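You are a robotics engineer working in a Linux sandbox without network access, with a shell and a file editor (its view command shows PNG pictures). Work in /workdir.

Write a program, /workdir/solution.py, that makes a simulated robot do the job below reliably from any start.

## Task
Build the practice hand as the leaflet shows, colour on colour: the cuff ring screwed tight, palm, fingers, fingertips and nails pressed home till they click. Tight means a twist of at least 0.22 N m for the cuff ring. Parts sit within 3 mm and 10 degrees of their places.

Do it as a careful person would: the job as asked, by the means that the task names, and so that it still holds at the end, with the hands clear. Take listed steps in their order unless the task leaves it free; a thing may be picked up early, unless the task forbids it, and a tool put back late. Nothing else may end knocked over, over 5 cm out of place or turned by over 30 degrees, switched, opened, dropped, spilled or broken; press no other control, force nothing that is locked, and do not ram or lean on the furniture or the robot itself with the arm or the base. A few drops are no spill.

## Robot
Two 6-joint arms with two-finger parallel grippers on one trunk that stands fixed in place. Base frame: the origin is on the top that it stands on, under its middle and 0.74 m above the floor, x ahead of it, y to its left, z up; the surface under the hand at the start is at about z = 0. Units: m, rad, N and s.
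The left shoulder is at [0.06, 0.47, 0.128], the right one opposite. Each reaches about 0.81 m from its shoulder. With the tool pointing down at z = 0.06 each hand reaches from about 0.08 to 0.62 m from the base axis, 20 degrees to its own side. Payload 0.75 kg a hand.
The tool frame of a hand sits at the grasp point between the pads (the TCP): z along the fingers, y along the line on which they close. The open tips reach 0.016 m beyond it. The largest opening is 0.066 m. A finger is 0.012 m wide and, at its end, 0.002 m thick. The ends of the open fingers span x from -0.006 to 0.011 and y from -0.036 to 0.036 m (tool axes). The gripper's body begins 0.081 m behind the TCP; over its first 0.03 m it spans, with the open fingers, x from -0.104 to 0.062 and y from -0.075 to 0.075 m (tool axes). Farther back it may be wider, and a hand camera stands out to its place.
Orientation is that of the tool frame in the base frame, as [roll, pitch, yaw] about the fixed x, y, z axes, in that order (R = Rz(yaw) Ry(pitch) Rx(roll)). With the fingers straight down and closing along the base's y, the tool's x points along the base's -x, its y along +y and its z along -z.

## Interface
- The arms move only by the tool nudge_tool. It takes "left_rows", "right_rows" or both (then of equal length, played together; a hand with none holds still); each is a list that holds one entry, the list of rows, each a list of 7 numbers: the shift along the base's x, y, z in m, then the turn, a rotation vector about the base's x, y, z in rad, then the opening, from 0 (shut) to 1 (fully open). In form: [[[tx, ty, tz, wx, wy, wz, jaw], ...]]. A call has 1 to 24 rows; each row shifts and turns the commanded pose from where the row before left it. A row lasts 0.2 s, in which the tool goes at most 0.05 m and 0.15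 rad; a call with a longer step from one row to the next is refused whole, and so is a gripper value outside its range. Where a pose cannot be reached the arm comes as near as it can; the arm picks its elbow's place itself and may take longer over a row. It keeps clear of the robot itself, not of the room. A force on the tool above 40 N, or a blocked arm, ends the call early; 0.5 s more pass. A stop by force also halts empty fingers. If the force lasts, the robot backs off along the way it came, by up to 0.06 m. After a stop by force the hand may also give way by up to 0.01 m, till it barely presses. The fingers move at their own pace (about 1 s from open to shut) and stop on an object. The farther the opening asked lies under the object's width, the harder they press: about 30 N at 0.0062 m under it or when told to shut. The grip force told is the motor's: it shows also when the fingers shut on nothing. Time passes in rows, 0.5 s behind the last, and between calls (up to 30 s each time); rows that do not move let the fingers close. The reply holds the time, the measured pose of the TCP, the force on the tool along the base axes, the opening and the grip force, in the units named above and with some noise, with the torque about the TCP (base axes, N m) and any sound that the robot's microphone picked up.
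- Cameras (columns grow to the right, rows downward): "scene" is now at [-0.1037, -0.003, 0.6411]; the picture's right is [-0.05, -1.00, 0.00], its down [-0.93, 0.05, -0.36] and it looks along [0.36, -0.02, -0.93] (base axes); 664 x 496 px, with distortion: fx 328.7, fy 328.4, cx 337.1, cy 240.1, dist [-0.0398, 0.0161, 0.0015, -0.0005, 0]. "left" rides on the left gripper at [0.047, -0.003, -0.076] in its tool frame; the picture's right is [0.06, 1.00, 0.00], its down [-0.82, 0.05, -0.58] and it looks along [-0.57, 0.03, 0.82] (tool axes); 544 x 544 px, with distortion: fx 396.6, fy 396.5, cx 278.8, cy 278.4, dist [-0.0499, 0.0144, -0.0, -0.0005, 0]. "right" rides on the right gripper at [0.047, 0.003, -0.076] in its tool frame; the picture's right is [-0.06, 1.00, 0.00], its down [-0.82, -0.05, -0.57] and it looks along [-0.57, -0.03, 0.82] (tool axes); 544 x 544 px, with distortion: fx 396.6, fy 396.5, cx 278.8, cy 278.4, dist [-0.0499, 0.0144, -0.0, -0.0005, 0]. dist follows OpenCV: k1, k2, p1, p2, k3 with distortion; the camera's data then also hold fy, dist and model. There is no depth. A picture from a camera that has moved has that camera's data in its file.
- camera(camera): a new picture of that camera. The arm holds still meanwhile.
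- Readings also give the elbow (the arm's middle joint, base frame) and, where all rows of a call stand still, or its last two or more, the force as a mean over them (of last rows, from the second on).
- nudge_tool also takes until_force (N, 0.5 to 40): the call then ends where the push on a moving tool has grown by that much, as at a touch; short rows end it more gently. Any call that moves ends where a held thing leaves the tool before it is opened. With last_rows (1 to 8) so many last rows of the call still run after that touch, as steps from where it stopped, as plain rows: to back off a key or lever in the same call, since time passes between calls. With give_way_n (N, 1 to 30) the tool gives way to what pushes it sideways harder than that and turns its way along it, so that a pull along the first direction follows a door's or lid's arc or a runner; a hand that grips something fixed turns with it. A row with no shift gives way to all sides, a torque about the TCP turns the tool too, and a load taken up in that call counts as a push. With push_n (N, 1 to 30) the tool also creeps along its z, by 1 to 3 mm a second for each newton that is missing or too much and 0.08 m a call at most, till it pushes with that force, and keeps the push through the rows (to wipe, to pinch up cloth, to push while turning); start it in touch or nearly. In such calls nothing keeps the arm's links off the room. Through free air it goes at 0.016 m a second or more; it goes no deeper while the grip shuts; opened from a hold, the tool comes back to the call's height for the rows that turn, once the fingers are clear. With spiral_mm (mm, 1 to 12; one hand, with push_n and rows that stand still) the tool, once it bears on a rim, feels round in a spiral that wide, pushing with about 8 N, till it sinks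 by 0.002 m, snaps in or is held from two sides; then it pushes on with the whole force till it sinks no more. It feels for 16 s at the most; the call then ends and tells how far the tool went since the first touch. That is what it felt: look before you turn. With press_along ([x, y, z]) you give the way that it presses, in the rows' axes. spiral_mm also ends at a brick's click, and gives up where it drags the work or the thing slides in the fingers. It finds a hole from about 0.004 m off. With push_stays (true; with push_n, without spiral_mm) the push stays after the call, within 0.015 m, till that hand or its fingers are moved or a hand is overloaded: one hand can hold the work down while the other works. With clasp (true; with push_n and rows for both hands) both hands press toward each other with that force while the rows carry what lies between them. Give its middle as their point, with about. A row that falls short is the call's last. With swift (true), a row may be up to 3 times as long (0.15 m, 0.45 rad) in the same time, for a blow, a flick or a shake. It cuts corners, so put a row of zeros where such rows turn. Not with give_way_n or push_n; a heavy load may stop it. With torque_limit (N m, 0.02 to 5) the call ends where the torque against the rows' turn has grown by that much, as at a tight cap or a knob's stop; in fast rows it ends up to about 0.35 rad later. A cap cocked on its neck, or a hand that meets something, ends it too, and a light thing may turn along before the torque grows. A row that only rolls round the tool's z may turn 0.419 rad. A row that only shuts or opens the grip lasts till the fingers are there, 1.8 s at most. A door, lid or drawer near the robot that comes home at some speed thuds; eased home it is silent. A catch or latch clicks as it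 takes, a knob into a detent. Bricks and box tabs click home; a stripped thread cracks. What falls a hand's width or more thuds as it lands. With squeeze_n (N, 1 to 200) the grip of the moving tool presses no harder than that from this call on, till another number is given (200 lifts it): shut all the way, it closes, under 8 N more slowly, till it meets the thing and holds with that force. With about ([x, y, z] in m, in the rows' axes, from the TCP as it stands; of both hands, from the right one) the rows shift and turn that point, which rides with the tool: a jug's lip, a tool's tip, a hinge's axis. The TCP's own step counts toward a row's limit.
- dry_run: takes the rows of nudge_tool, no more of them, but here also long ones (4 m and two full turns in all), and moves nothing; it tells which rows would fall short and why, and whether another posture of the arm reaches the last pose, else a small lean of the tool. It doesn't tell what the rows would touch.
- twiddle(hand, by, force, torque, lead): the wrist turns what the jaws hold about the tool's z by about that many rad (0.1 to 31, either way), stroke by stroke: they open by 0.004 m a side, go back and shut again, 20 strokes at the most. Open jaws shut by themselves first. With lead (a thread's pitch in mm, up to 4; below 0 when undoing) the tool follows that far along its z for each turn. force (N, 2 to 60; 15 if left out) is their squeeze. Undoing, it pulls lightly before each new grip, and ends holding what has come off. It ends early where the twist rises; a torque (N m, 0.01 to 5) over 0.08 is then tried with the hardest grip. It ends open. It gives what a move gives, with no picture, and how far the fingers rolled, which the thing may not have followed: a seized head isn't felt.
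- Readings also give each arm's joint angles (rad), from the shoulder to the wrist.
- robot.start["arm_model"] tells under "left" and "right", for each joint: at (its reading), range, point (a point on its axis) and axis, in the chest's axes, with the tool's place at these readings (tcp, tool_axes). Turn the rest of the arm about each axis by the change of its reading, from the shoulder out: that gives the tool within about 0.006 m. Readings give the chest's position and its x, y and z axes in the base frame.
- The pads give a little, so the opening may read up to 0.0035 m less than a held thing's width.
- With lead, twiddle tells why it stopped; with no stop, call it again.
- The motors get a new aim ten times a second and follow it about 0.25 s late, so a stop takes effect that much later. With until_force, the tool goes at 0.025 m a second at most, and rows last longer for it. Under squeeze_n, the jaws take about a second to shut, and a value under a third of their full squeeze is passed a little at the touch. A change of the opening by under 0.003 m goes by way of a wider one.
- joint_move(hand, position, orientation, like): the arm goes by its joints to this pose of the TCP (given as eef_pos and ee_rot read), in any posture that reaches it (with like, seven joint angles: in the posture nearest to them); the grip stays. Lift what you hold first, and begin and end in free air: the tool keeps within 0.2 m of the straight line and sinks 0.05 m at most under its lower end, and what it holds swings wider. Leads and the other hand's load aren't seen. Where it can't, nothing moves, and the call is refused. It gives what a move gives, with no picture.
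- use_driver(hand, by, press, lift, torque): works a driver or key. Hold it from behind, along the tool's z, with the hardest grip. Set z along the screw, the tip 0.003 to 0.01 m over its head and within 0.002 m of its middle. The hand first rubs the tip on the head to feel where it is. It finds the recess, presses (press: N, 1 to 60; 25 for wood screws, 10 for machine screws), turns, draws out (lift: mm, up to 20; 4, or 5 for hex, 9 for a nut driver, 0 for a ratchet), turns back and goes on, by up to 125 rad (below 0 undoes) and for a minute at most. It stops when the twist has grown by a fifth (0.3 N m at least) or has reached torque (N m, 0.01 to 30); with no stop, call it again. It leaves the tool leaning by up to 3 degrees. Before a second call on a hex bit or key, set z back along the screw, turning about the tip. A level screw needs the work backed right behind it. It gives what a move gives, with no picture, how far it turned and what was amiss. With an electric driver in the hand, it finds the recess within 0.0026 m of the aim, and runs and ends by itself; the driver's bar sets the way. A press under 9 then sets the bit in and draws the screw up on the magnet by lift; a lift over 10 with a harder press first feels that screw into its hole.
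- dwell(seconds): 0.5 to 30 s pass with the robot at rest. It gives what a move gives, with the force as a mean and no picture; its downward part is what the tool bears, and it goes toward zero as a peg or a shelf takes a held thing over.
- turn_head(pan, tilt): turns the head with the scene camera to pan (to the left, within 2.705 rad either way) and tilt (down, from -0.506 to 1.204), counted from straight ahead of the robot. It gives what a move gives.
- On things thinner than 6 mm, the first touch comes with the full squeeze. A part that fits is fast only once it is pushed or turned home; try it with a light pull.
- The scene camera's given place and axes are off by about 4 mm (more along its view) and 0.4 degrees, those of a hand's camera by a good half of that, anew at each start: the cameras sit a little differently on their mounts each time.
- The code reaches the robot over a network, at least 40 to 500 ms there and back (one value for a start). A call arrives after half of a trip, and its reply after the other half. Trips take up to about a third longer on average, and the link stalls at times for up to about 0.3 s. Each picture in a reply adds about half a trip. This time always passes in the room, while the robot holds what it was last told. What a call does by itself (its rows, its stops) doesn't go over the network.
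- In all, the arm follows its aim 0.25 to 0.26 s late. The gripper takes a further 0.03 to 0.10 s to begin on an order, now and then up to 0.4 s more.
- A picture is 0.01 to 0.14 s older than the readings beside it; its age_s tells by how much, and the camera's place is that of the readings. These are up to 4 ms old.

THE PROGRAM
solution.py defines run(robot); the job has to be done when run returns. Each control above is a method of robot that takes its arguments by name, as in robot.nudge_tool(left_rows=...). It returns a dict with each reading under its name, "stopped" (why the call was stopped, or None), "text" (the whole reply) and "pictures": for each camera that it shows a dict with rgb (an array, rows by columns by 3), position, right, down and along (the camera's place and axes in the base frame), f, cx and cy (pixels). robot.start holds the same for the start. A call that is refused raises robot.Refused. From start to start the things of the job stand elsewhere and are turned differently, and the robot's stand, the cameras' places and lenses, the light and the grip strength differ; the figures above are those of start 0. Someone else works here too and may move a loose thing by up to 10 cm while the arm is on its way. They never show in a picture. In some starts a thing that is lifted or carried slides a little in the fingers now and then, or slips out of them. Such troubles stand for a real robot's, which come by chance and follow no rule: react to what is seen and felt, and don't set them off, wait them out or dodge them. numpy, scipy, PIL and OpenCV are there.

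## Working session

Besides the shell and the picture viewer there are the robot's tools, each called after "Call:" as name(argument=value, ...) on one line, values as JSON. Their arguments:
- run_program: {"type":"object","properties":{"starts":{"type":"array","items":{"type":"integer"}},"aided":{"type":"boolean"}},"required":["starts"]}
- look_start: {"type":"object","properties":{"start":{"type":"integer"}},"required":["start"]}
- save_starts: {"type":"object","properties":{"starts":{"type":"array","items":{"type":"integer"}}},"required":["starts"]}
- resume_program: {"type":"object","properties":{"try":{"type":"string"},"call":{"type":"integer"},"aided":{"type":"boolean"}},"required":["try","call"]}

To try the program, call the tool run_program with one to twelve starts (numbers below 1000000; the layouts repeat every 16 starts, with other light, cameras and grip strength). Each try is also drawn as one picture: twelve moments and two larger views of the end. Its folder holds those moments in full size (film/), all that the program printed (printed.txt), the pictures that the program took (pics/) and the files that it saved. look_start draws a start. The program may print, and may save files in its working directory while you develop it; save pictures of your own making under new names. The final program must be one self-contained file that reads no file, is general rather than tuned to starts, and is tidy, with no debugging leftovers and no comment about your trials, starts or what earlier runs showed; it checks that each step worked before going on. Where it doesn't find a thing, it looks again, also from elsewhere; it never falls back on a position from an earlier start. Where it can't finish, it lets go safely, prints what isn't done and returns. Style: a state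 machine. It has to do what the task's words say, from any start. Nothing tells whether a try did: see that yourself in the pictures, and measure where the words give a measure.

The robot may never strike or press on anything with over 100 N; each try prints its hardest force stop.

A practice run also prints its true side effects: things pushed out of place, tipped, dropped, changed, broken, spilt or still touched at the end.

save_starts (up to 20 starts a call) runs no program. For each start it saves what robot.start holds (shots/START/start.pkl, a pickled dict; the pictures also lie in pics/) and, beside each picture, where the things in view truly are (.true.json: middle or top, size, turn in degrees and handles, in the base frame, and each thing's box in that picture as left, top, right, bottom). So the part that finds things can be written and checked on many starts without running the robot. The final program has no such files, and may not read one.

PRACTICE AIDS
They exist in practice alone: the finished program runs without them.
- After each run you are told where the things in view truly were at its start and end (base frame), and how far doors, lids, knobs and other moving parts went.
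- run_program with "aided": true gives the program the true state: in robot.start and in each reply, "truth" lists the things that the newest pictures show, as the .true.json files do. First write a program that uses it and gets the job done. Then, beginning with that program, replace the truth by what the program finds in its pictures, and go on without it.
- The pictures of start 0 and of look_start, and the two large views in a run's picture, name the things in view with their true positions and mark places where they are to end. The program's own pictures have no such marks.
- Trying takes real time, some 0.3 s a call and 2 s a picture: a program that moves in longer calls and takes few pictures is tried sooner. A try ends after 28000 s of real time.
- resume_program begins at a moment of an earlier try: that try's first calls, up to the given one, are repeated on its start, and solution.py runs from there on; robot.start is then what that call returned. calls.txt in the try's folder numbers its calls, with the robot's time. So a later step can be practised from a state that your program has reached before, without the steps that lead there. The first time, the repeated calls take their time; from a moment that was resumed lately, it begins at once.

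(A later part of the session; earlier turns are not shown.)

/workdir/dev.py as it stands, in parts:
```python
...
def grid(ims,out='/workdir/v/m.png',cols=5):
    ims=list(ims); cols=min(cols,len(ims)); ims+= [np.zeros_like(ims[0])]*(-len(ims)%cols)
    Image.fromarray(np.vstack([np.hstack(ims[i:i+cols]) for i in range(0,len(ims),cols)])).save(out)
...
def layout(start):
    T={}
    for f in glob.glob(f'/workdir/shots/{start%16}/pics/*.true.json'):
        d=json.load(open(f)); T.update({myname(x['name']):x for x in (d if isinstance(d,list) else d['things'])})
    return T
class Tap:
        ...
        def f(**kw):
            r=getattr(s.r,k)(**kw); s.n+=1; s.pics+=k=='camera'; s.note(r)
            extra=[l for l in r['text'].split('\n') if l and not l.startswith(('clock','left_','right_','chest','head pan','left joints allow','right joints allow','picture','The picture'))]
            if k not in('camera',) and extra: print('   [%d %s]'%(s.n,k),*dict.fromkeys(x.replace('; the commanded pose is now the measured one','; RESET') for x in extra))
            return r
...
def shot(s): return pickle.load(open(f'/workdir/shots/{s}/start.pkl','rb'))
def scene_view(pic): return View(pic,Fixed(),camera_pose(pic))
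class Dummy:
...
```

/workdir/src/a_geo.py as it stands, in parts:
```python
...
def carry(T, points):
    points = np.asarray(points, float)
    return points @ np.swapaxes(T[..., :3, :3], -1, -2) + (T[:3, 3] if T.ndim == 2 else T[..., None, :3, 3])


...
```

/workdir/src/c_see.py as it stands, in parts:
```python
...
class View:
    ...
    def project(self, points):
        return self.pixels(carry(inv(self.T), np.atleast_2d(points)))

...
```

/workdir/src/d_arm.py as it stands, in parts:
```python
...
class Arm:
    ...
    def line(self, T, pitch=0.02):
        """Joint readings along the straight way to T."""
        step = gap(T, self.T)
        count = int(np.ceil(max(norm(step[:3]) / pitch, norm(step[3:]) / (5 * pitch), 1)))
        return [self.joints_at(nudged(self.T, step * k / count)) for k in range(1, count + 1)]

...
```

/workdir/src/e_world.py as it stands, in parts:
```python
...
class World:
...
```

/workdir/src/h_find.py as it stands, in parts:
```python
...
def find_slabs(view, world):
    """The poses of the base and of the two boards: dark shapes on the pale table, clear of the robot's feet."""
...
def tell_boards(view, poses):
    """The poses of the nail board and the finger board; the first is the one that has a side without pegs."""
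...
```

```bash
cd /workdir; cat src/h_find.py src/i_move.py dev.py solution.py
```

```text
# ---------------------------------------------------------------- finding things

# The leaflet's dark prints: middle and half sizes (mm, from the middle of its lower edge), and darkness.
PRINTS = [(107, 46, 34, 34, 1.0), (-154, 217, 46, 21, 0.9), (-102, 50, 14, 30, 0.6), (-101, 19, 17, 8, 1.0),
          (-88, 287, 115, 10, 0.55), (50, 198, 38, 13, 0.5), (50, 231, 19, 11, 0.6), (-52, 193, 28, 9, 0.45),
          (-52, 226, 11, 14, 0.5), (152, 234, 14, 14, 0.5), (154, 195, 17, 8, 0.45)]


def find_leaflet(view):
    """The leaflet's pose, and how well its prints match there."""
    wide, high, lean = DIM["leaflet"]
    pitch = 8
    x, z = np.meshgrid(np.arange(-26, 27) * pitch, np.arange(pitch, high, pitch))
    dark = sum(d * ramp(1 - np.hypot((x - x0) / a, (z - z0) / b), pitch / b) for x0, z0, a, b, d in PRINTS)
    pattern = cv2.GaussianBlur(-dark.astype(np.float32), (0, 0), 0.8)
    K = np.array([[view.f[0], 0, view.centre[0]], [0, view.f[1], view.centre[1]], [0, 0, 1]])
    grey = view.rgb.mean(-1) + 20
    grey = grey / cv2.morphologyEx(grey, cv2.MORPH_CLOSE, np.ones((41, 41), np.uint8))
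    grey = cv2.undistort(cv2.GaussianBlur(grey - 1, (0, 0), 2), K, view.dist)

    def match(facing, distance):
        T = pose(-distance * level(facing), rot_z(facing + np.pi / 2) @ rot_x(-lean * DEG))
        strip = (inv(view.T) @ T)[:3][:, (0, 2, 3)] @ np.array([[pitch, 0, -100 * pitch], [0, pitch, pitch], [0, 0, 1000]])
        seen = cv2.warpPerspective(grey, K @ strip, (201, len(z)), flags=cv2.INTER_LINEAR | cv2.WARP_INVERSE_MAP)
        scores = cv2.matchTemplate(seen, pattern, cv2.TM_CCOEFF_NORMED)[0]
        return float(scores.max()), facing, distance, T @ pose([(scores.argmax() - 74) * pitch * MM, 0, 0])

    best = max((match(a, d) for a in np.arange(0, 360, 4) * DEG for d in np.arange(0.0, 0.7, 0.012)), key=lambda m: m[0])
    best = max((match(best[1] + a, best[2] + d) for a in np.arange(-4, 5) * DEG for d in np.arange(-6, 7) * 0.003),
               key=lambda m: m[0])
    return best[3], best[0]


CELL = 0.002
GROUND = np.stack(np.meshgrid(np.arange(-0.12, 0.62, CELL), np.arange(-0.62, 0.62, CELL), indexing="ij"), -1)


def from_above(view, image, z):
    points = np.concatenate([GROUND, np.full(GROUND.shape[:2] + (1,), z)], -1)
    uv = view.project(points.reshape(-1, 3)).reshape(GROUND.shape).astype(np.float32)
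    return cv2.remap(image.astype(np.float32), uv, None, cv2.INTER_LINEAR)


def find_slabs(view, world):
    """The poses of the base and of the two boards: dark shapes on the pale table, clear of the robot's feet."""
    dark = 2 * from_above(view, view.mask(DARK), 0.011) - 1
    for T, half, radius in furniture(world)[1:]:
        dark[norm(GROUND - T[:2, 3]) < radius] = -0.2
    patch = np.stack(np.meshgrid(*[np.arange(-78, 79) * CELL] * 2, indexing="ij"), -1)
    found = []
    for half, radius in [(np.array(DIM["board"][:2]) * MM / 2, 0)] * 2 + [(np.zeros(2), DIM["base"][0] * MM)]:
        def gap_to(points, turn):
            return outside(*np.moveaxis(np.abs(points @ rot_z(turn)[:2, :2]) - half, -1, 0)) - radius

        best = (-9,)
        for turn in np.arange(0, 180, 180 if radius else 4) * DEG:
            d = gap_to(patch, turn)
            inside, around = (d < 0) & (d > -0.03), (d > 0.002) & (d < 0.014)
            pattern = (inside / inside.sum() - around / around.sum()).astype(np.float32)
            scores = cv2.filter2D(dark, -1, pattern, borderType=cv2.BORDER_CONSTANT) / 2
            at = np.unravel_index(scores.argmax(), scores.shape)
            best = max(best, (scores[at], turn, at))
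        score, turn, at = best
        dark[gap_to(GROUND - GROUND[at], turn) < 0.002] = -1
        found.append((pose([*GROUND[at], 0], rot_z(turn)), score))
    return found


def tell_boards(view, poses):
    """The poses of the nail board and the finger board; the first is the one that has a side without pegs."""
    specks = cv2.morphologyEx(view.rgb.min(-1), cv2.MORPH_TOPHAT, np.ones((11, 11), np.uint8))
    specks = cv2.dilate(specks, np.ones((5, 5), np.uint8))
    pitch, row = DIM["finger board"]
    pegs = np.array([(k * pitch, row, 14) for k in range(-2, 3)]) * MM

    def dotted(T):
        u, v = np.clip(view.project(carry(T, pegs)), 0, view.size - 1).round().astype(int).T
        return np.median(specks[v, u])

    options = [(a @ pose(turn=rot_z(turn)), b) for a, b in (poses, poses[::-1]) for turn in (0, np.pi)]
    return min(options, key=lambda option: dotted(option[0]))


Blob = namedtuple("Blob", "pixels size length point")


def painted(view, things):
    """Where these things cover the picture."""
    return Drawing(view, things).ranks > 0 if things else np.zeros(view.size[::-1], bool)


def find_blobs(view, known):
    """Colourful patches on the table that no known thing explains: with their sizes in metres."""
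    _, strength, light = traits(view.rgb)
    thin = cv2.morphologyEx(light, cv2.MORPH_BLACKHAT, np.ones((9, 9), np.uint8)) > 0.25
    mask = (view.mask(SKIN) > 0.5) | (strength > np.where(thin, 0.16, 0.28)) & (light > 0.06)
    explained = cv2.dilate(painted(view, known).astype(np.uint8), np.ones((5, 5), np.uint8))
    mask = cv2.morphologyEx((mask & (explained == 0)).astype(np.uint8), cv2.MORPH_OPEN, np.ones((2, 2), np.uint8))
    count, labels, stats, middles = cv2.connectedComponentsWithStats(mask)
    blobs = []
    for k in np.nonzero(stats[1:, 4] >= 12)[0] + 1:
        point = view.on_plane(middles[k], 0.02)[0]
        grain = carry(inv(view.T), point)[2] / view.f[0]
        size = np.sqrt(stats[k, 4]) * grain
        if 0.008 < size < 0.12 and -0.1 < point[0] < 0.58 and abs(point[1]) < 0.52:
            blob = (labels == k).astype(np.uint8)
            around = cv2.dilate(blob, np.ones((13, 13), np.uint8)) > cv2.dilate(blob, np.ones((5, 5), np.uint8))
            if np.percentile(strength[around], 65) < 0.55 * np.median(strength[blob > 0]):
                pixels = np.argwhere(blob)[:, ::-1].astype(np.int32)
                blobs.append(Blob(pixels, size, 2 * cv2.minEnclosingCircle(pixels)[1] * grain, point))
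    return blobs


Guess = namedtuple("Guess", "score name T doubt")
SPINS = np.arange(8) * 45 * DEG
SMALLEST = dict(wrist=0.027, ring=0.009, palm=0.045, finger=0.012, tip=0.012, nail=0.008)    # of a part's blob


@lru_cache(None)
def rests_of(name):
    """The turns in which a part can rest, by kind of rest; those of one kind look nearly alike."""
    shape, kind = shape_of(name), kind_of(name)
    facets = ConvexHull(shape.points).equations

    def lying(side):
        way = level(side)
        reach = -(facets[:, :3] @ shape.middle + facets[:, 3]) / np.maximum(facets[:, :3] @ way, 1e-6)
        up = -facets[reach.argmin(), :3]
        across = np.cross(up, UP) / norm(np.cross(up, UP))
        return np.array([np.cross(across, up), across, up])

    headings = rot_z(np.arange(0, 360, 15) * DEG)
    if kind == "ring":
        return [[np.eye(3)]]
    if kind == "base":
        return [list(rot_z(SPINS))]
    if kind in ("palm", "nail"):
        flat = [[turn @ lying(side)] for side in (-np.pi / 2, np.pi / 2) for turn in headings]
        return flat + [[turn] for turn in headings if kind == "palm"]
    rolls = [lying(side) for side in SPINS]
    return [list(rot_z(SPINS))] + [[turn @ roll for roll in rolls] for turn in headings]


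def ground_under(world, point):
    """The height of the board, of the base's plate or of the table."""
    for name in ("nail board", "finger board", "base"):
        if name in world.things:
            block = world[name].shape.blocks[0]
            x, y = np.abs(carry(inv(world[name].place), point)[:2]) - block[3:5] + block[6]
            if outside(x, y) < block[6]:
                return 2 * block[5]
    return 0.0


def resting(world, view, shape, turn, pixel):
    """The pose in which a part so turned rests with its middle behind this pixel."""
    high = -((shape.points - shape.middle) @ turn[2]).min()
    ground = ground_under(world, view.on_plane(pixel, high + DIM["board"][2] * MM)[0])
    return pose(view.on_plane(pixel, high + ground)[0] - turn @ shape.middle, turn)


def overlap(view, bodies, body):
    """How well the body's colours cover the same in the picture, and stop at its outline."""
    drawing = Drawing(view, bodies)
    owner, stuff = drawing.body[drawing.ranks], drawing.stuff[drawing.ranks]
    own = owner == bodies.index(body)
    near = (cv2.dilate(own.astype(np.uint8), np.ones((25, 25), np.uint8)) > 0) & (own | (stuff != SKIN)) & (stuff != JAW)
    shares = []
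    for kinds in ((SKIN,), (RED, YELLOW, GREEN, BLUE, PURPLE), (GOLD,)):
        drawn = {kind: (own & (stuff == kind))[near] for kind in kinds}
        pairs = [(is_kind, view.mask(kind)[near]) for kind, is_kind in drawn.items() if is_kind.any()]
        if pairs:
            shares.append(sum(seen[is_kind].sum() for is_kind, seen in pairs)
                          / sum(np.maximum(is_kind, seen).sum() for is_kind, seen in pairs))
    return np.mean(shares) if shares else 0.0


def try_poses(view, around, name, poses):
    """Fits a part to the picture from each of these poses; the best comes first."""
    guesses = []
    for T in poses:
        upright = tilt_of(T) < 0.2
        thing = Body(shape_of(name), T)
        spread = [0.008, 0.008, 0.0015] + ([1 * DEG, 1 * DEG, 20 * DEG] if upright else [12 * DEG] * 3)
        fit(view, around + [thing], [view.carrier, thing], covariance([1e-6] * 6 + spread), (9, 6, 4, 3, 2, 2))
        score = thing.match * (thing.seen > 15)
        guesses.append(Guess(score + 0.3 * overlap(view, around + [thing], thing), name, thing.T, 0.0))
    return sorted(guesses, key=lambda guess: -guess.score)


def best_of(guesses):
    """The best guess, with how little it is ahead of the next one that says something else."""
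    best, *others = sorted(guesses, key=lambda guess: -guess.score)
    rivals = [g.score for g in others if g.name != best.name or norm(gap(g.T, best.T)[3:]) > 20 * DEG]
    return best._replace(doubt=max(rivals, default=0.0) - best.score)


def recognise(world, view, around, blob, names):
    """Which of the named parts the blob is and how it rests, or None."""
    pixel, rough = blob.pixels.mean(0), []
    area = np.zeros(view.size[::-1], np.uint8)
    area[tuple(blob.pixels.T[::-1])] = 1
    area = cv2.dilate(area, np.ones((7, 7), np.uint8)) > 0
    for name in names:
        shape, (colour, _, kind) = shape_of(name), name.rpartition(" ")
        length = (shape.high - shape.low).max()
        mark = PAINT[colour] if colour else GOLD if kind == "ring" else SKIN
        if blob.size < SMALLEST[kind] or blob.size > 1.7 * length or view.mask(mark)[area].sum() < 8:
            continue
        reach = int(25 + 0.5 * abs(length - blob.length) * np.sqrt(len(blob.pixels)) / blob.size)
        for turns in rests_of(name):
            thing = Body(shape, resting(world, view, shape, turns[0], pixel))
            shift, score = slide(view, around + [thing], [thing], min(reach, 100))
            rough.append((score, name, [resting(world, view, shape, turn, pixel + shift) for turn in turns]))
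    rough.sort(key=lambda entry: -entry[0])
    tried = [entry for k, entry in enumerate(rough) if k < 3 or k < 60 and len(entry[2]) > 1 and tilt_of(entry[2][0]) < 0.2]
    guesses = [guess for score, name, poses in tried if score > 0.5 * rough[0][0]
               for guess in try_poses(view, around, name, poses)]
    return best_of(guesses) if guesses else None
# ---------------------------------------------------------------- getting about

PARKED = np.array([0.0, -0.3, 1.5, 0.0, 1.8, 0.0])
SIGHT = np.array([-0.44, 0.0, 0.9])         # a line of sight between the open jaws, in the tool's frame


class Trouble(Exception):
    """A step did not go as planned."""


def travel(world, arm, goal, jaw=None):
    """Takes the arm round everything to these joint readings."""
    width = arm.width if jaw is None else max(arm.width, jaw * OPENING)
    for _ in range(3):
        path = Space(world, arm, load=arm.held).route(arm.q, goal, width)
        if path is None:
            raise Trouble(f"the {arm.side} arm finds no free way")
        arm.follow([q for q in path for _ in range(2)][:-1], jaw=jaw, pace=0.75)
        if arm.reply["stopped"]:
            raise Trouble(f"the {arm.side} arm was stopped on its way: {arm.reply['stopped']}")
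        if np.abs(arm.q - goal).max() < 2.5 * DEG:
            return
        arm.sync()
    raise Trouble(f"the {arm.side} arm does not get where it should")


def park(world, arm):
    if np.abs(arm.q - PARKED).max() > 0.1:
        travel(world, arm, PARKED)


def take_turn(world, arm):
    """One arm works at a time."""
    for other in world.arms:
        if other is not arm:
            park(world, other)


def viewpoint(world, point, distance, arms, shun=(), leave_out=()):
    """An arm and its joint readings for a clear look at the point, not from the bearings to be shunned."""
    bearing, lean, far = (a.ravel() for a in np.meshgrid(BEARINGS[::2], np.array([0, 10, 22, 35]) * DEG,
                                                         distance * np.array([1, 1.2, 1.5])))
    turn, best = leaning(bearing, lean), (np.inf, None, None)
    for arm in arms:
        space = Space(world, arm)
        eye = point - far[:, None] * (turn @ SIGHT)
        T = pose(eye - turn @ arm.eye[:3, 3], turn)
        q = arm.joints_at(T)
        cost = (space.strain([T, shifted(T, -0.015 * UP)], [OPENING]) + 3 * np.abs(lean - 10 * DEG)
                + 5 * (far / distance - 1) + 0.8 * np.nan_to_num(sweep(q, arm.q)) + 1.5 * (sweep(arm.q, PARKED) < 0.05))
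        ray = np.linspace(np.broadcast_to(point, eye.shape), eye, 12, axis=1)[:, 2:]
        cost += 3 * (Space(world, arm, leave_out).room(ray, 0.012) < 0)
        for seen in shun:
            cost += 4 * np.clip(1 - np.abs(wrap(bearing - seen)) / (100 * DEG), 0, 1)
        if cost.min() < best[0]:
            best = cost.min(), arm, q[cost.argmin()]
    if best[1] is None:
        raise Trouble("no arm can look there")
    return best[1:]


def look_at(world, point, distance, arms=None, shun=(), leave_out=()):
    arm, q = viewpoint(world, point, distance, arms or world.arms, shun, leave_out)
    take_turn(world, arm)
    travel(world, arm, q, jaw=1.0)
    return arm, arm.picture()
"""loads the src pieces into one namespace, with development helpers"""
import glob,pickle,json,os,sys,time
def _load():
    g=globals()
    if not os.path.exists('/workdir/src/a_size.py'): g['DIM']=json.load(open('/workdir/dim.json'))
    for f in sorted(glob.glob('/workdir/src/[a-z]_*.py')): exec(compile(open(f).read(),f,'exec'),g)
_load()
np.set_printoptions(precision=2,suppress=True,linewidth=220)
from PIL import Image
U=np.array([1e3]*3+[57.3]*3)
def overlay(view,bodies,r=None,centre=None,size=400,label='',flip=True):
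    d=Drawing(view,bodies); e=d.edges(2.5)
    im=np.clip(view.rgb,0,255).astype(np.uint8)
    if centre is None: centre=view.size/2
    if r is None: r=view.size.max()/2
    s=size/(2*r); M=np.array([[s,0,size/2-s*centre[0]],[0,s,size/2-s*centre[1]]])
    if flip: M=np.array([[-s,0,size/2+s*centre[0]],[0,-s,size/2+s*centre[1]]])
    im=cv2.warpAffine(im,M,(size,size),flags=cv2.INTER_CUBIC)
    if e is not None and len(e['uv']):
        off,sc=find_edges(view,e,2)
        for uv,o,c in zip(e['uv']@M[:,:2].T+M[:,2],off,sc):
            cv2.circle(im,tuple(int(x) for x in np.round(uv*4)),3,(0,255,0) if c>.15 and abs(o)<1 else (255,0,255),-1,cv2.LINE_AA,2)
    cv2.putText(im,label,(2,12),0,0.42,(255,255,0),1,cv2.LINE_AA)
    return im
def grid(ims,out='/workdir/v/m.png',cols=5):
    ims=list(ims); cols=min(cols,len(ims)); ims+= [np.zeros_like(ims[0])]*(-len(ims)%cols)
    Image.fromarray(np.vstack([np.hstack(ims[i:i+cols]) for i in range(0,len(ims),cols)])).save(out)
def myname(n):
    for k in ('base','wrist','ring','palm'):
        if k in n: return k
    if 'board' in n or n=='leaflet': return n
    return n.split('-')[0].split()[0]+(' nail' if 'nail' in n else ' tip' if 'tip' in n else ' finger')
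def true_pose(t):
    s=shape_of(myname(t['name'])); R=rot_z(t['yaw']*DEG); m=s.middle.copy(); m[2]=0
    return pose(np.r_[t['centre'][:2],t['foot_top_z'][0]+(0.006 if 'nail tip' in t['name'] else 0)]-R@m,R)
def layout(start):
    T={}
    for f in glob.glob(f'/workdir/shots/{start%16}/pics/*.true.json'):
        d=json.load(open(f)); T.update({myname(x['name']):x for x in (d if isinstance(d,list) else d['things'])})
    return T
class Tap:
    """stands in for the robot: counts calls, keeps truth and prints unusual text"""
    def __init__(s,robot): s.r=robot; s.start=robot.start; s.Refused=robot.Refused; s.n=0; s.pics=0; s.truth={}; s.note(robot.start); s.clock=0
    def note(s,r): s.truth.update({myname(t['name']):t for t in r.get('truth',[])}); s.clock=r.get('clock',getattr(s,'clock',0))
    def __getattr__(s,k):
        def f(**kw):
            r=getattr(s.r,k)(**kw); s.n+=1; s.pics+=k=='camera'; s.note(r)
            extra=[l for l in r['text'].split('\n') if l and not l.startswith(('clock','left_','right_','chest','head pan','left joints allow','right joints allow','picture','The picture'))]
            if k not in('camera',) and extra: print('   [%d %s]'%(s.n,k),*dict.fromkeys(x.replace('; the commanded pose is now the measured one','; RESET') for x in extra))
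            return r
        return f
class Fixed:
    def __init__(s): s.T=np.eye(4)
def shot(s): return pickle.load(open(f'/workdir/shots/{s}/start.pkl','rb'))
def scene_view(pic): return View(pic,Fixed(),camera_pose(pic))
class Dummy:
    def __init__(s,start): s.start=start
def keep(view):
    """a view, frozen, small enough to store"""
    import copy
    v=copy.copy(view); v.masks={}; v.carrier=Fixed(); v.carrier.T=view.carrier.T.copy(); v.rgb=np.clip(view.rgb*200,0,65535).astype(np.uint16); return v
def thaw(v):
    v.rgb=v.rgb.astype(np.float32)/200 if v.rgb.dtype==np.uint16 else v.rgb; return v
def lying_pose(t,roll=0.):
    n=myname(t['name']); s=shape_of(n); R=rot_z(t['yaw']*DEG)@rot_x(t['tilt']*DEG)@rot_z(roll*(n!='palm'))
    return pose(np.array(t['centre'])-R@s.middle,R)
def quiet(): sys.stdout=open('log.txt','w',buffering=1)
Fixed.chain=lambda s:[s]
Fixed.place=property(lambda s:s.T)
import sys; sys.path.insert(0,'/workdir')
from dev import *
def run(robot):
    quiet()
    r=Tap(robot); w=World(r)
    for a in w.arms: w.find_jaws(a); a.sync()
    w.strangers=[(pose([.6,0,.1]),(.15,.4,.1),0)]
    for a in sorted(w.arms,key=lambda a:-abs(a.T[1,3])): park(w,a)
    pic=r.camera(camera='scene')['pictures']['scene']; v=scene_view(pic); T,sc=find_leaflet(v); print('leaflet',T[:3,3],sc)
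    data=dict(scene=pic,leaflet=T,views=[],truth=r.truth,start=robot.start)
    w.put('leaflet',T,STANDING)
    f=find_slabs(v,w); nb,fb=tell_boards(v,[f[0][0],f[1][0]])
    w.put('base',f[2][0]@pose(turn=rot_z(r.truth['base']['yaw']*DEG)),STANDING*[.8,.8,1,1,1,.3]); w.put('nail board',nb,STANDING*[.8,.8,1,1,1,.3]); w.put('finger board',fb,STANDING*[.8,.8,1,1,1,.3])
    B=find_blobs(v,[w['leaflet']]); B=[b for b in B if min(norm((nb@slot_of(k))[:2,3]-b.point[:2]) for k in range(5))>.025 or b.size>.04]
    w.strangers=[post(*b.point[:2],*((.025,0,.06) if b.size<.055 else (.07,0,.115))) for b in B]
    def snap(n,p,arms=None,shun=(),d=.15):
        try: a,v=look_at(w,p,d,arms,shun)
        except Trouble as e: print('TROUBLE',n,e); return 0
        raw=a.T; ok=w.look(a,[w[n]] if n in w.things else [],v)
        print(r.n,n,a.side,ok,[(t.name,round(float(t.match),2)) for t in w.bodies[:-1]],gap(a.T,raw)*U,a.q,'t',round(r.clock)); data['views'].append(dict(name=n,side=a.side,view=keep(v),things={k:x.place for k,x in w.things.items()},width=a.width,point=p,q=a.q))
        return heading(v.T[:3,2])
    try:
        for a in w.arms:
            b=[snap('base',w['base'].middle,[a],d=.22)]; snap('base',w['base'].middle,[a],b,d=.17)
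            if (nb[1,3]>0)==(a.side=='left'):
                for k in (1,3): snap('nail board',(nb@slot_of(k))[:3,3],[a],d=.17)
            P=[b for b in B if (b.point[1]>0)==(a.side=='left')]
            while P:
                b=P.pop(int(np.argmin([norm(b.point-a.T[:3,3]) for b in P])))
                snap('blob',b.point+[0,0,.02*(b.size>.055)],d=.22 if b.size>.055 else .15)
    finally:
        data['final']={k:x.place for k,x in w.things.items()}; data['offsets']=[a.offsets for a in w.arms]; print([a.offsets/DEG for a in w.arms])
        pickle.dump(data,open('data.pkl','wb'))
    sys.stdout=sys.__stdout__; print(open('log.txt').read().count('TROUBLE'),'troubles',r.n,'calls, leaflet',round(sc,2))
```

```bash
cd /workdir; cat old/xp.py; cat t.py; cat rec.py
```

```text
"""helpers for physical experiments"""
from dev import *
import dev
IMS=[]
def lean(az,tilt): return rot_z(az)@rot_y(-tilt)@DOWN
def grasp(point,az,tilt,depth=.008):
    R=lean(az,tilt); return pose(np.array(point)-R@[.0024,0,depth],R)
def fresh(robot,start):
    r=Tap(robot); w=World(r); T=layout(start); T.update(r.truth)
    for n,t in T.items():
        if n!='leaflet': w.put(n,true_pose(t),STANDING*[.15,.15,1,1,1,.2])
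    for a in w.arms: w.find_jaws(a); a.sync()
    return w
def save(w,tag):
    r=w.robot; w.robot=None; v=getattr(w,'view',None); w.view=None
    for a in w.arms: a.robot=None
    pickle.dump((w,r.n,r.truth),open(f'cp_{tag}.pkl','wb')); w.robot=r; w.view=v
    for a in w.arms: a.robot=r
    print('CHECKPOINT',tag,'call',r.n,'pics',r.pics)
def load(robot,run,tag):
    w,n,tr=pickle.load(open(glob.glob(f'/workdir/runs/{run}*/cp_{tag}.pkl')[0],'rb')); w.robot=r=Tap(robot); r.n=n; r.truth=tr
    for t in w.things.values(): t.shape=shape_of(t.name,[x.name for x in w.things.values() if x.on is t]+['tab']*(t.kind=='nail' and not isinstance(t.on,Arm)))
    for a in w.arms:
        a.robot=r
        if not hasattr(a,'aim'): a.sag=SAG.copy(); a.sync()
    return w
def look(w,a,subs,tag='',r=130):
    subs=[w[s] for s in subs]; before=a.T; rel=[inv(a.T)@s.place for s in subs]
    ok=w.look(a,subs)
    print(' look',w.robot.n,tag,ok,*['| %s m%.2f n%d d%s'%(s.name,s.match,s.seen,np.round(gap(a.T@inv(before)@before@inv(a.T)@s.place,a.T@x)*U,1)) for s,x in zip(subs,rel)])
    c=w.view.project(subs[0].middle)[0] if subs else None
    IMS.append(overlay(w.view,w.bodies,r=r if subs else None,centre=c,size=380,label=f'{w.robot.n} {tag}')); Image.fromarray(IMS[-1]).save('o_%03d.png'%w.robot.n)
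    return ok
def travel(a,T,z=.2,jaw=None):
    up=a.T if a.T[2,3]>z-.01 else shifted(a.T,[0,0,z-a.T[2,3]]); top=T if T[2,3]>z else shifted(T,[0,0,z-T[2,3]])
    if up is not a.T: a.go(up)
    q=a.joints_at(top)
    if leeway(q)<0: print('UNREACH',q); return False
    a.follow([q],jaw=jaw); return a.go(T)
def settle(a,T,point,tol=.0006,n=4):
    for k in range(n+1):
        e=carry(T,point)-carry(a.T,point)
        if norm(e[:2])<tol and abs(e[2])<3*tol or k==n: break
        a.go(T)
    print(' settle',k,e*1e3,gap(T,a.T)[3:]/DEG)
def pick(w,a,name,G,jaw,z=.2,lift=.04):
    t=w[name]; back=lambda d: shifted(t.place@G,[0,0,d])
    travel(a,back(.06),z,jaw); look(w,a,[name],'far')
    a.go(back(.028)); look(w,a,[name],'near')
    a.go(back(.012)); a.go(back(.004)); settle(a,back(0),[0,0,.008],.001,2)
    a.grip(0); print(' gripped',a.width,a.reply[a.side+'_gripper_force'],'in hand',gap(inv(a.T)@t.place,inv(G))*U)
    w.move_to(t,a,[.0005,.001,.0005,2*DEG,1.5*DEG,2*DEG]); a.held=t; t.shape=shape_of(name)
    a.go(shifted(a.T,[0,0,lift])); look(w,a,[name],'held'); print('   in hand',gap(t.T,inv(G))*U,w.belief.spread(t)*U)
def seat(w,name):
    p,T=seat_of(name); return w[p].place@T
def off(w,name): return gap(inv(seat(w,name))@w[name].place,np.eye(4))*U
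def hover(w,a,name,h):
    return shifted(seat(w,name),[0,0,h])@inv(w[name].T)
def rep(w,a,name,tag): print(' ',w.robot.n,tag,'off',off(w,name),'F',a.force,'T',a.reply[a.side+'_torque'],'w',a.width)
def push(a,point,F,**kw):
    """adds the command offset for this force at the point"""
    J=jacobian(a.shoulder,a.q,point); dq=J[:3].T@np.array(F,float)/STIFFNESS
    r=a.command([a.aim+dq],**kw); return r
def sheet(name="sheet.png"): grid([cv2.resize(i,(280,280),interpolation=cv2.INTER_AREA) for i in IMS[-24:]],name,6)
def quiet():
    sys.stdout=open('log.txt','w',buffering=1)
def spiral(w,a,name,F=10,mm=4,n=2,**kw):
    a.send([np.r_[np.zeros(6),a.jaw]]*n,push_n=F,spiral_mm=mm,press_along=[0,0,-1],**kw); rep(w,a,name,'spiral t=%.1f'%w.robot.clock)
def tr(w,*names):
    for n in names: t=w.robot.truth.get(n); print('   TRUE',n,t and (t['centre'],t['yaw'],t['tilt'],t['foot_top_z']))
def roll(a,by,step=.14,**kw):
    n=int(np.ceil(abs(by)/step)); return a.send([np.r_[0,0,0,0,0,-by/n,a.jaw]]*n,**kw)
def goal(w,name):
    S=np.eye(4); n=name
    while n!='palm': n,T=seat_of(n); S=T@S
    return w['palm'].place@S
def grip_point(name):
    c,k=name.split()
    if k=='finger': d=DIM[name]; return [d[2]*MM,0,(d[3]-8)*MM]
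    if k=='tip': return [0,0,(DIM[name][2]-5)*MM]
    return [0,(-DIM[name][1]+1.5)*MM,.0265]
def carry_over(w,a,name,az,tilt,jaw=.55):
    t=w[name]; G=grasp(grip_point(name),az*DEG,tilt*DEG); parent=seat_of(name)[0]
    w.belief.loosen(t,[.002,.002,0,0,0,.03])
    pick(w,a,name,G,jaw,.14,.035)
    z=hover(w,a,name,.045)[2,3]
    travel(a,hover(w,a,name,.045),z); look(w,a,[parent,name],'over',170); rep(w,a,name,'over')
    a.go(hover(w,a,name,.022)); look(w,a,[parent,name],'over',130); rep(w,a,name,'over')
    h=.012 if t.kind!='nail' else .009
    a.go(hover(w,a,name,h+.004)); settle(a,hover(w,a,name,h),inv(t.T)[:3,:3].T@np.zeros(3)+t.T[:3,3],.0008,3); rep(w,a,name,'ready')
def finish(w,a,name,jaw=.55):
    t=w[name]; parent=seat_of(name)[0]
    w.belief.loosen(t,[.001]*3+[.05]*3); look(w,a,[parent,name],'sp',130); rep(w,a,name,'looked'); tr(w,name)
    a.grip(jaw); w.seat(w[name]); a.held=None
    a.go(shifted(a.T,-.04*a.T[:3,2])); a.sync(); look(w,a,[parent,name],'free',130); rep(w,a,name,'looked'); tr(w,name)
def park(a):
    s=np.sign(a.shoulder[1]); a.go(shifted(a.T,[0,0,max(0,.29-a.T[2,3])])); a.follow([a.joints_at(pose([.25,s*.38,.28],lean(-s*.6,.3)))])
def insert(w,a,name,h,F=12,mm=4,tries=3):
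    t=w[name]; parent=seat_of(name)[0]; subs=[parent if name!='palm' else 'base',name]; r=130 if name!='palm' else 270
    for k in range(tries):
        a.go(hover(w,a,name,h+.011)); ok=look(w,a,subs,'over',r); rep(w,a,name,'over')
        if not ok: raise Exception('lost')
        a.go(hover(w,a,name,h+.006)); settle(a,hover(w,a,name,h+.0025),t.T[:3,3],.0008,3); rep(w,a,name,'ready')
        t0=w.robot.clock; spiral(w,a,name,F,mm); print('   took',w.robot.clock-t0)
        snap='heard' in a.reply['text']
        w.belief.loosen(t,[.001]*3+[.04]*3); look(w,a,subs,'sp',r); rep(w,a,name,'looked'); tr(w,name)
        if not snap and off(w,name)[2]<h*1e3-2:
            for j in range(5):
                push(a,t.place[:3,3],[0,0,-5]); rep(w,a,name,'push'); snap='heard' in a.reply['text']
                if snap: break
            w.belief.loosen(t,[.001]*3+[.04]*3); look(w,a,subs,'pushed',r); rep(w,a,name,'looked')
        if snap: return True
        a.go(shifted(a.T,[0,0,.015])); a.sync(); w.belief.loosen(t,[.0002]*3+[.01]*3)
    raise Exception('failed')
def release(w,a,name,jaw=.55):
    parent=seat_of(name)[0]
    a.grip(jaw); w.seat(w[name]); a.held=None
    a.go(shifted(a.T,-.04*a.T[:3,2])); a.sync(); look(w,a,[name],'free',130); rep(w,a,name,'looked'); tr(w,name)
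def fetch(w,a,name,az,tilt,jaw=.55):
    t=w[name]; G=grasp(grip_point(name),az*DEG,tilt*DEG); parent=seat_of(name)[0]
    w.belief.loosen(t,[.002,.002,0,0,0,.03])
    pick(w,a,name,G,jaw,.14,.035)
    z=hover(w,a,name,.045)[2,3]
    travel(a,hover(w,a,name,.045),z); look(w,a,[parent,name],'over',170); rep(w,a,name,'over')
def grip_point(name):
    c,k=name.split()
    if k=='finger': return [0,0,.018]
    if k=='tip': return [0,0,.017]
    return [0,(-DIM[name][1]+1.5)*MM,.0265]
def insert(w,a,name,h,step=2.5,most=22,tries=3):
    t=w[name]; parent=seat_of(name)[0]; subs=[parent if name!='palm' else 'base',name]; r=130 if name!='palm' else 270
    for k in range(tries):
        a.go(hover(w,a,name,h+.011)); ok=look(w,a,subs,'over',r); rep(w,a,name,'over')
        G_,P_,J_=w.doubt(t,w[parent]); print('   doubt',np.sqrt(np.diag(J_@P_@J_.T))*1e3)
        if not ok: raise Exception('lost')
        a.go(hover(w,a,name,h+.006)); settle(a,hover(w,a,name,h+.002),t.T[:3,3],.0008,3); rep(w,a,name,'ready')
        a.go(hover(w,a,name,h-.004),pace=.1); rep(w,a,name,'enter')
        a.go(hover(w,a,name,-.001),pace=.1); rep(w,a,name,'down'); snap='heard' in a.reply['text']
        if not snap and off(w,name)[2]>h*1e3-2: w.touch(t,w[parent],off(w,name)[2]*MM-h,.0003); rep(w,a,name,'touched')
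        w.belief.loosen(t,[.0002]*3+[.01]*3); look(w,a,subs,'in',r); rep(w,a,name,'looked'); tr(w,name)
        if not snap and off(w,name)[2]<h*1e3-3:
            for j in range(int(most/step)):
                push(a,t.place[:3,3],[0,0,-step]); rep(w,a,name,'push %g'%(step*j+step)); snap='heard' in a.reply['text']
                if snap or norm(off(w,name)[:2])>4: break
            w.belief.loosen(t,[.001]*3+[.04]*3); look(w,a,subs,'pushed',r); rep(w,a,name,'looked'); tr(w,name)
        if snap:
            a.command([a.q+a.sag]); return True
        a.go(shifted(a.T,[0,0,.015])); w.belief.loosen(t,[.0002]*3+[.01]*3)
    raise Exception('failed')
from dev import *
D=pickle.load(open(glob.glob('runs/025*/data.pkl')[0],'rb'))
DIM['nail board'][5]=30; DIM['palm peg']=[16.8,10.5,12,11,1.5]
V=[(thaw(D['views'][k]['view']),D['views'][k]['width'],shifted(D['views'][k]['things']['nail board'],np.array(s)*MM)) for k,s in ((1,(1,-2,0)),(2,(4,3.5,0)),(3,(5,4.5,0)),(12,(0,3,0)),(0,(0,0,0)))]
def bodies(T,v,wd):
    b=Body(board_shape(True),T); j=Body(jaws_shape(wd),np.eye(4),v.carrier); j.mute=True
    return [b,j]+[Body(nail_shape(c,('tab',)),slot_of(k),b) for k,c in enumerate(('blue','green','red','purple','yellow'))]
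def score(reaches=(3,2,2),store=False):
    tot=[]
    for i,(v,wd,T) in enumerate(V):
        B=bodies(T,v,wd); fit(v,B,[v.carrier,B[0]],covariance([1e-6]*6+[.004]*3+[.02]*3),reaches); tot.append([B[0].match,np.mean([b.match for b in B[2:]])])
        if store: V[i]=(v,wd,B[0].T)
    return np.array(tot)
print(score((9,6,4,3,2),True).T)

ims=[]
for v,wd,T in [V[1],V[2],V[3]]:
  for z in (.010,.021):
    X,Y=np.meshgrid(np.arange(-140,140,.3)*MM,np.arange(65,-65,-.3)*MM)
    m=v.project(carry(T,np.c_[X.ravel(),Y.ravel(),0*X.ravel()+z])).reshape(*X.shape,2).astype(np.float32)
    im=np.clip(cv2.remap(v.rgb,m,None,cv2.INTER_CUBIC)*1.2,0,255).astype(np.uint8)
    for x in list(range(-20,41,10))+[-125,125]: cv2.line(im,(int((x+140)/.3),0),(int((x+140)/.3),200),(255,0,0)); cv2.putText(im,str(x),(int((x+140)/.3),212),0,.35,(255,255,0))
    for y in (55,50,40,30,20,-50,-55): cv2.line(im,(380,int((65-y)/.3)),(620,int((65-y)/.3)),(255,0,0)); cv2.putText(im,str(y),(622,int((65-y)/.3)),0,.35,(255,255,0))
    ims.append(im)
grid(ims,'v/n.png',cols=2)
from dev import *
ims=[]; NAMES=[n for n in PARTS]
for run in sys.argv[1:]:
    D=pickle.load(open(glob.glob(f'runs/{run}*/data.pkl')[0],'rb')); w=World(Dummy(D['start']))
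    T,sc=find_leaflet(scene_view(D['scene'])); print(run,'leaflet',T[:2,3],heading(T[:3,0])/DEG,sc)
    for d in D['views']:
        if d['name']!='blob': continue
        v=thaw(d['view']); w.things={}
        for k,X in d['things'].items(): w.put(k,T if k=='leaflet' else X,STANDING).mute=True
        jaws=Body(jaws_shape(d['width']),np.eye(4),v.carrier); jaws.mute=True
        around=w.in_sight(v)+[jaws]
        B=find_blobs(v,[t for t in around if t is jaws or t.name=='leaflet'])
        B=[b for b in B if norm(b.point-d['point'])<.07]
        if not B: print('  none'); continue
        b=min(B,key=lambda b:norm(b.point-d['point'])-b.size); t0=time.time(); g=recognise(w,v,around,b,NAMES)
        if g is None: print('  None',b.size); ims.append(overlay(v,around,r=120,centre=b.pixels.mean(0),size=240)); continue
        t=D['truth'].get(g.name); th=Body(shape_of(g.name),g.T); mid=carry(g.T,th.shape.middle)
        err=(mid-t['centre'])*1e3 if t else None; dy=wrap(heading(g.T[:3,0])-t['yaw']*DEG)/DEG if t else 0
        bad=t is None or norm(err)>12 or abs(dy)>12 and g.name!='ring'
        print('%s %-13s %.2f %.2f tilt %3.0f'%('!!' if bad else '  ',g.name,g.score,g.doubt,tilt_of(g.T)/DEG),err,'%.0f'%dy,'%.1fs'%(time.time()-t0))
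        ims.append(overlay(v,around+[th],r=max(70,b.size*3300),centre=v.project(mid)[0],size=240,label='%s %.2f %.2f'%(g.name,g.score,g.doubt)))
grid(ims[:48],cols=8)
```

View /workdir/v/n.png

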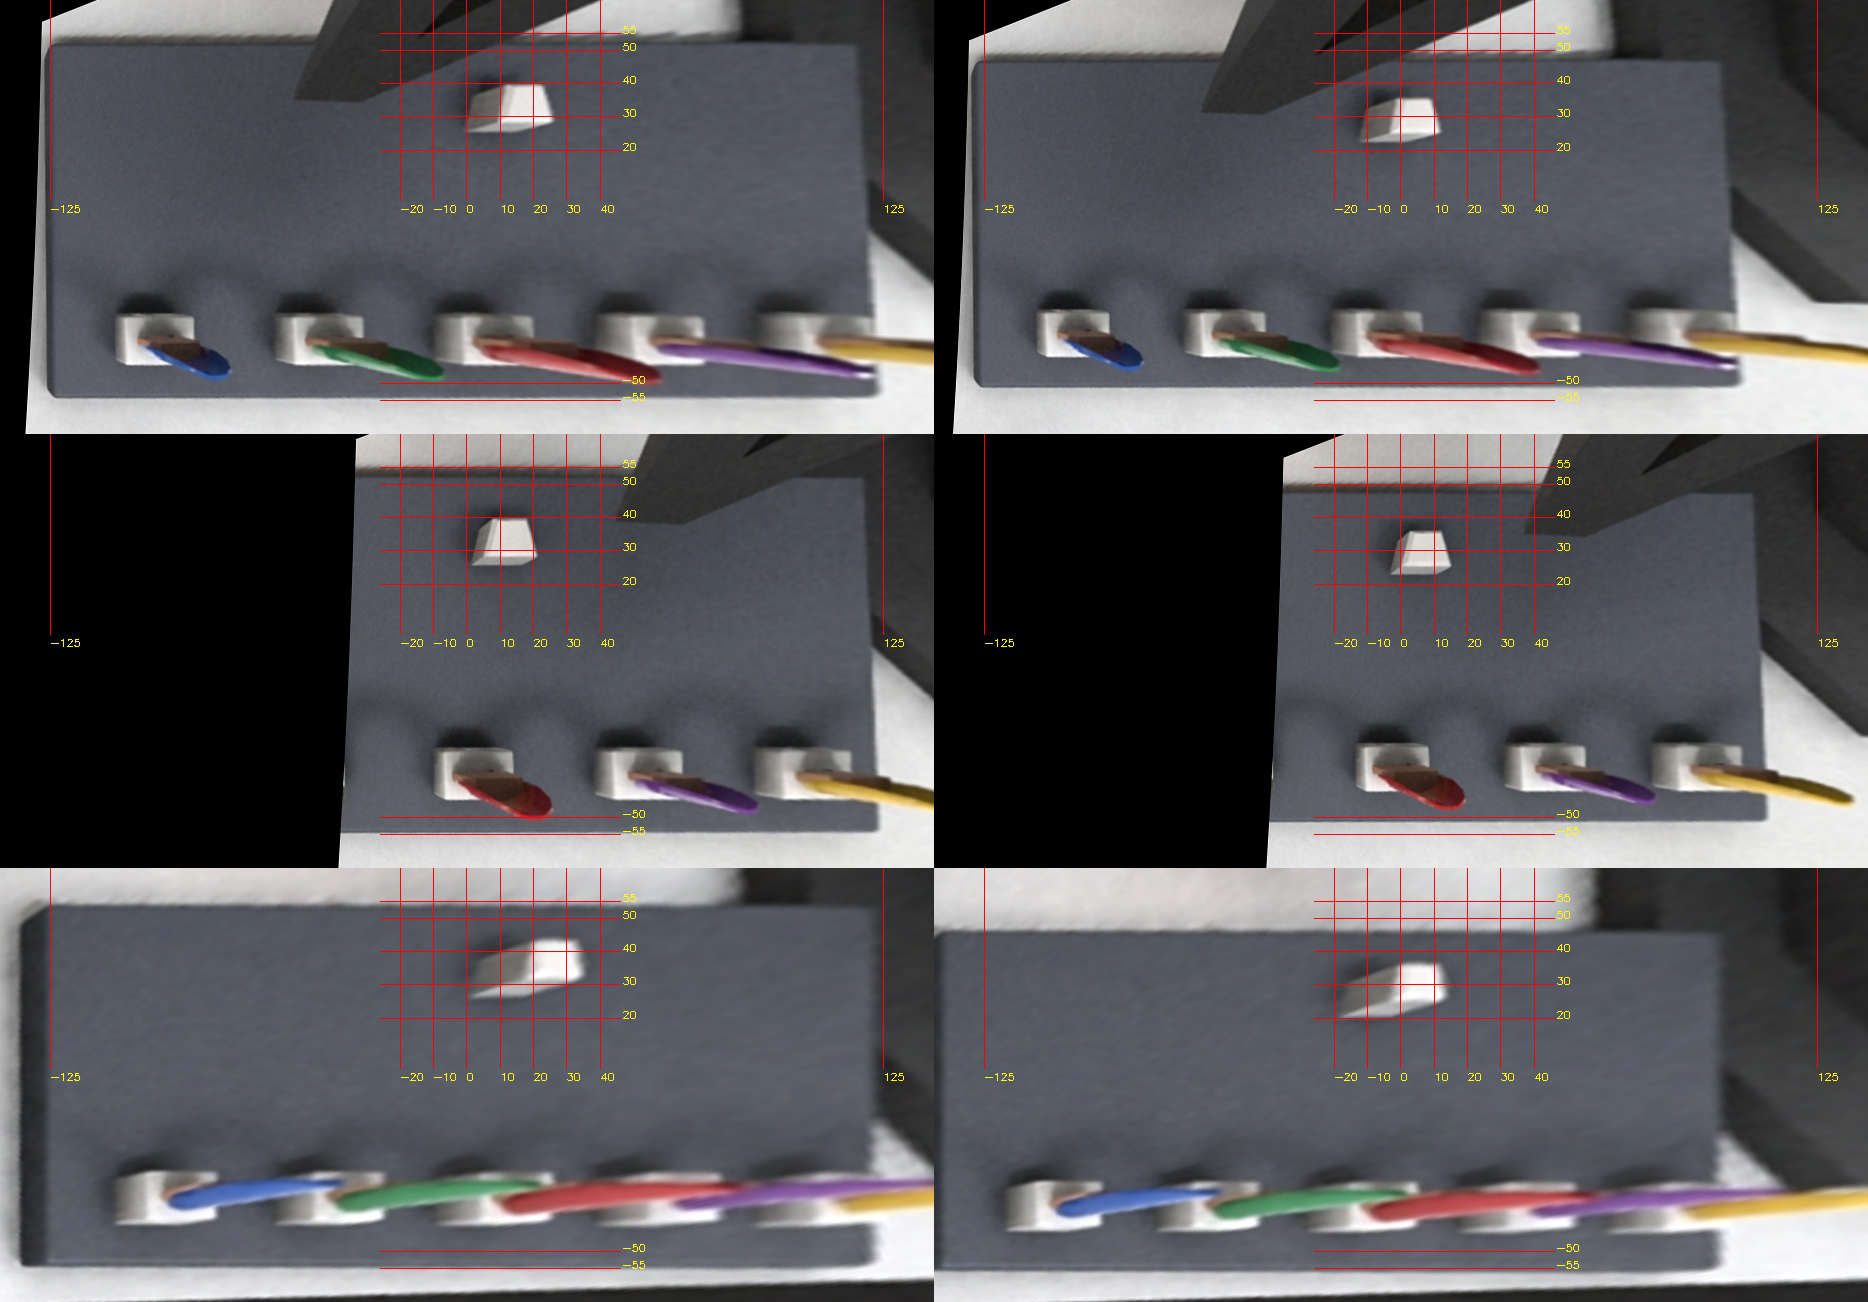

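```bash
cd /workdir; cat > t.py <<'E'
from dev import *
ims=[]
for s in (0,1,2,5,7,8,12,13):
    L=layout(s); st=shot(s)
    print(s,[(k,L[k]['size'],L[k]['yaw']) for k in L if 'board' in k])
    v=scene_view(st['pictures']['scene']); w=World(Dummy(st)); f=find_slabs(v,w); nb,fb=tell_boards(v,[f[0][0],f[1][0]])
    X,Y=np.meshgrid(np.arange(-140,140,.7)*MM,np.arange(65,-65,-.7)*MM)
    m=v.project(carry(nb,np.c_[X.ravel(),Y.ravel(),0*X.ravel()+.018])).reshape(*X.shape,2).astype(np.float32)
    im=np.clip(cv2.remap(v.rgb,m,None,cv2.INTER_CUBIC)*1.2,0,255).astype(np.uint8)
    cv2.line(im,(200,0),(200,30),(255,0,0)); ims.append(im)
grid(ims,'v/n.png',cols=4)
E
python3 t.py
```

```text
0 []
1 []
2 []
5 []
7 []
8 [('finger board', [0.25, 0.11, 0.017], -90.0)]
12 []
13 []
```

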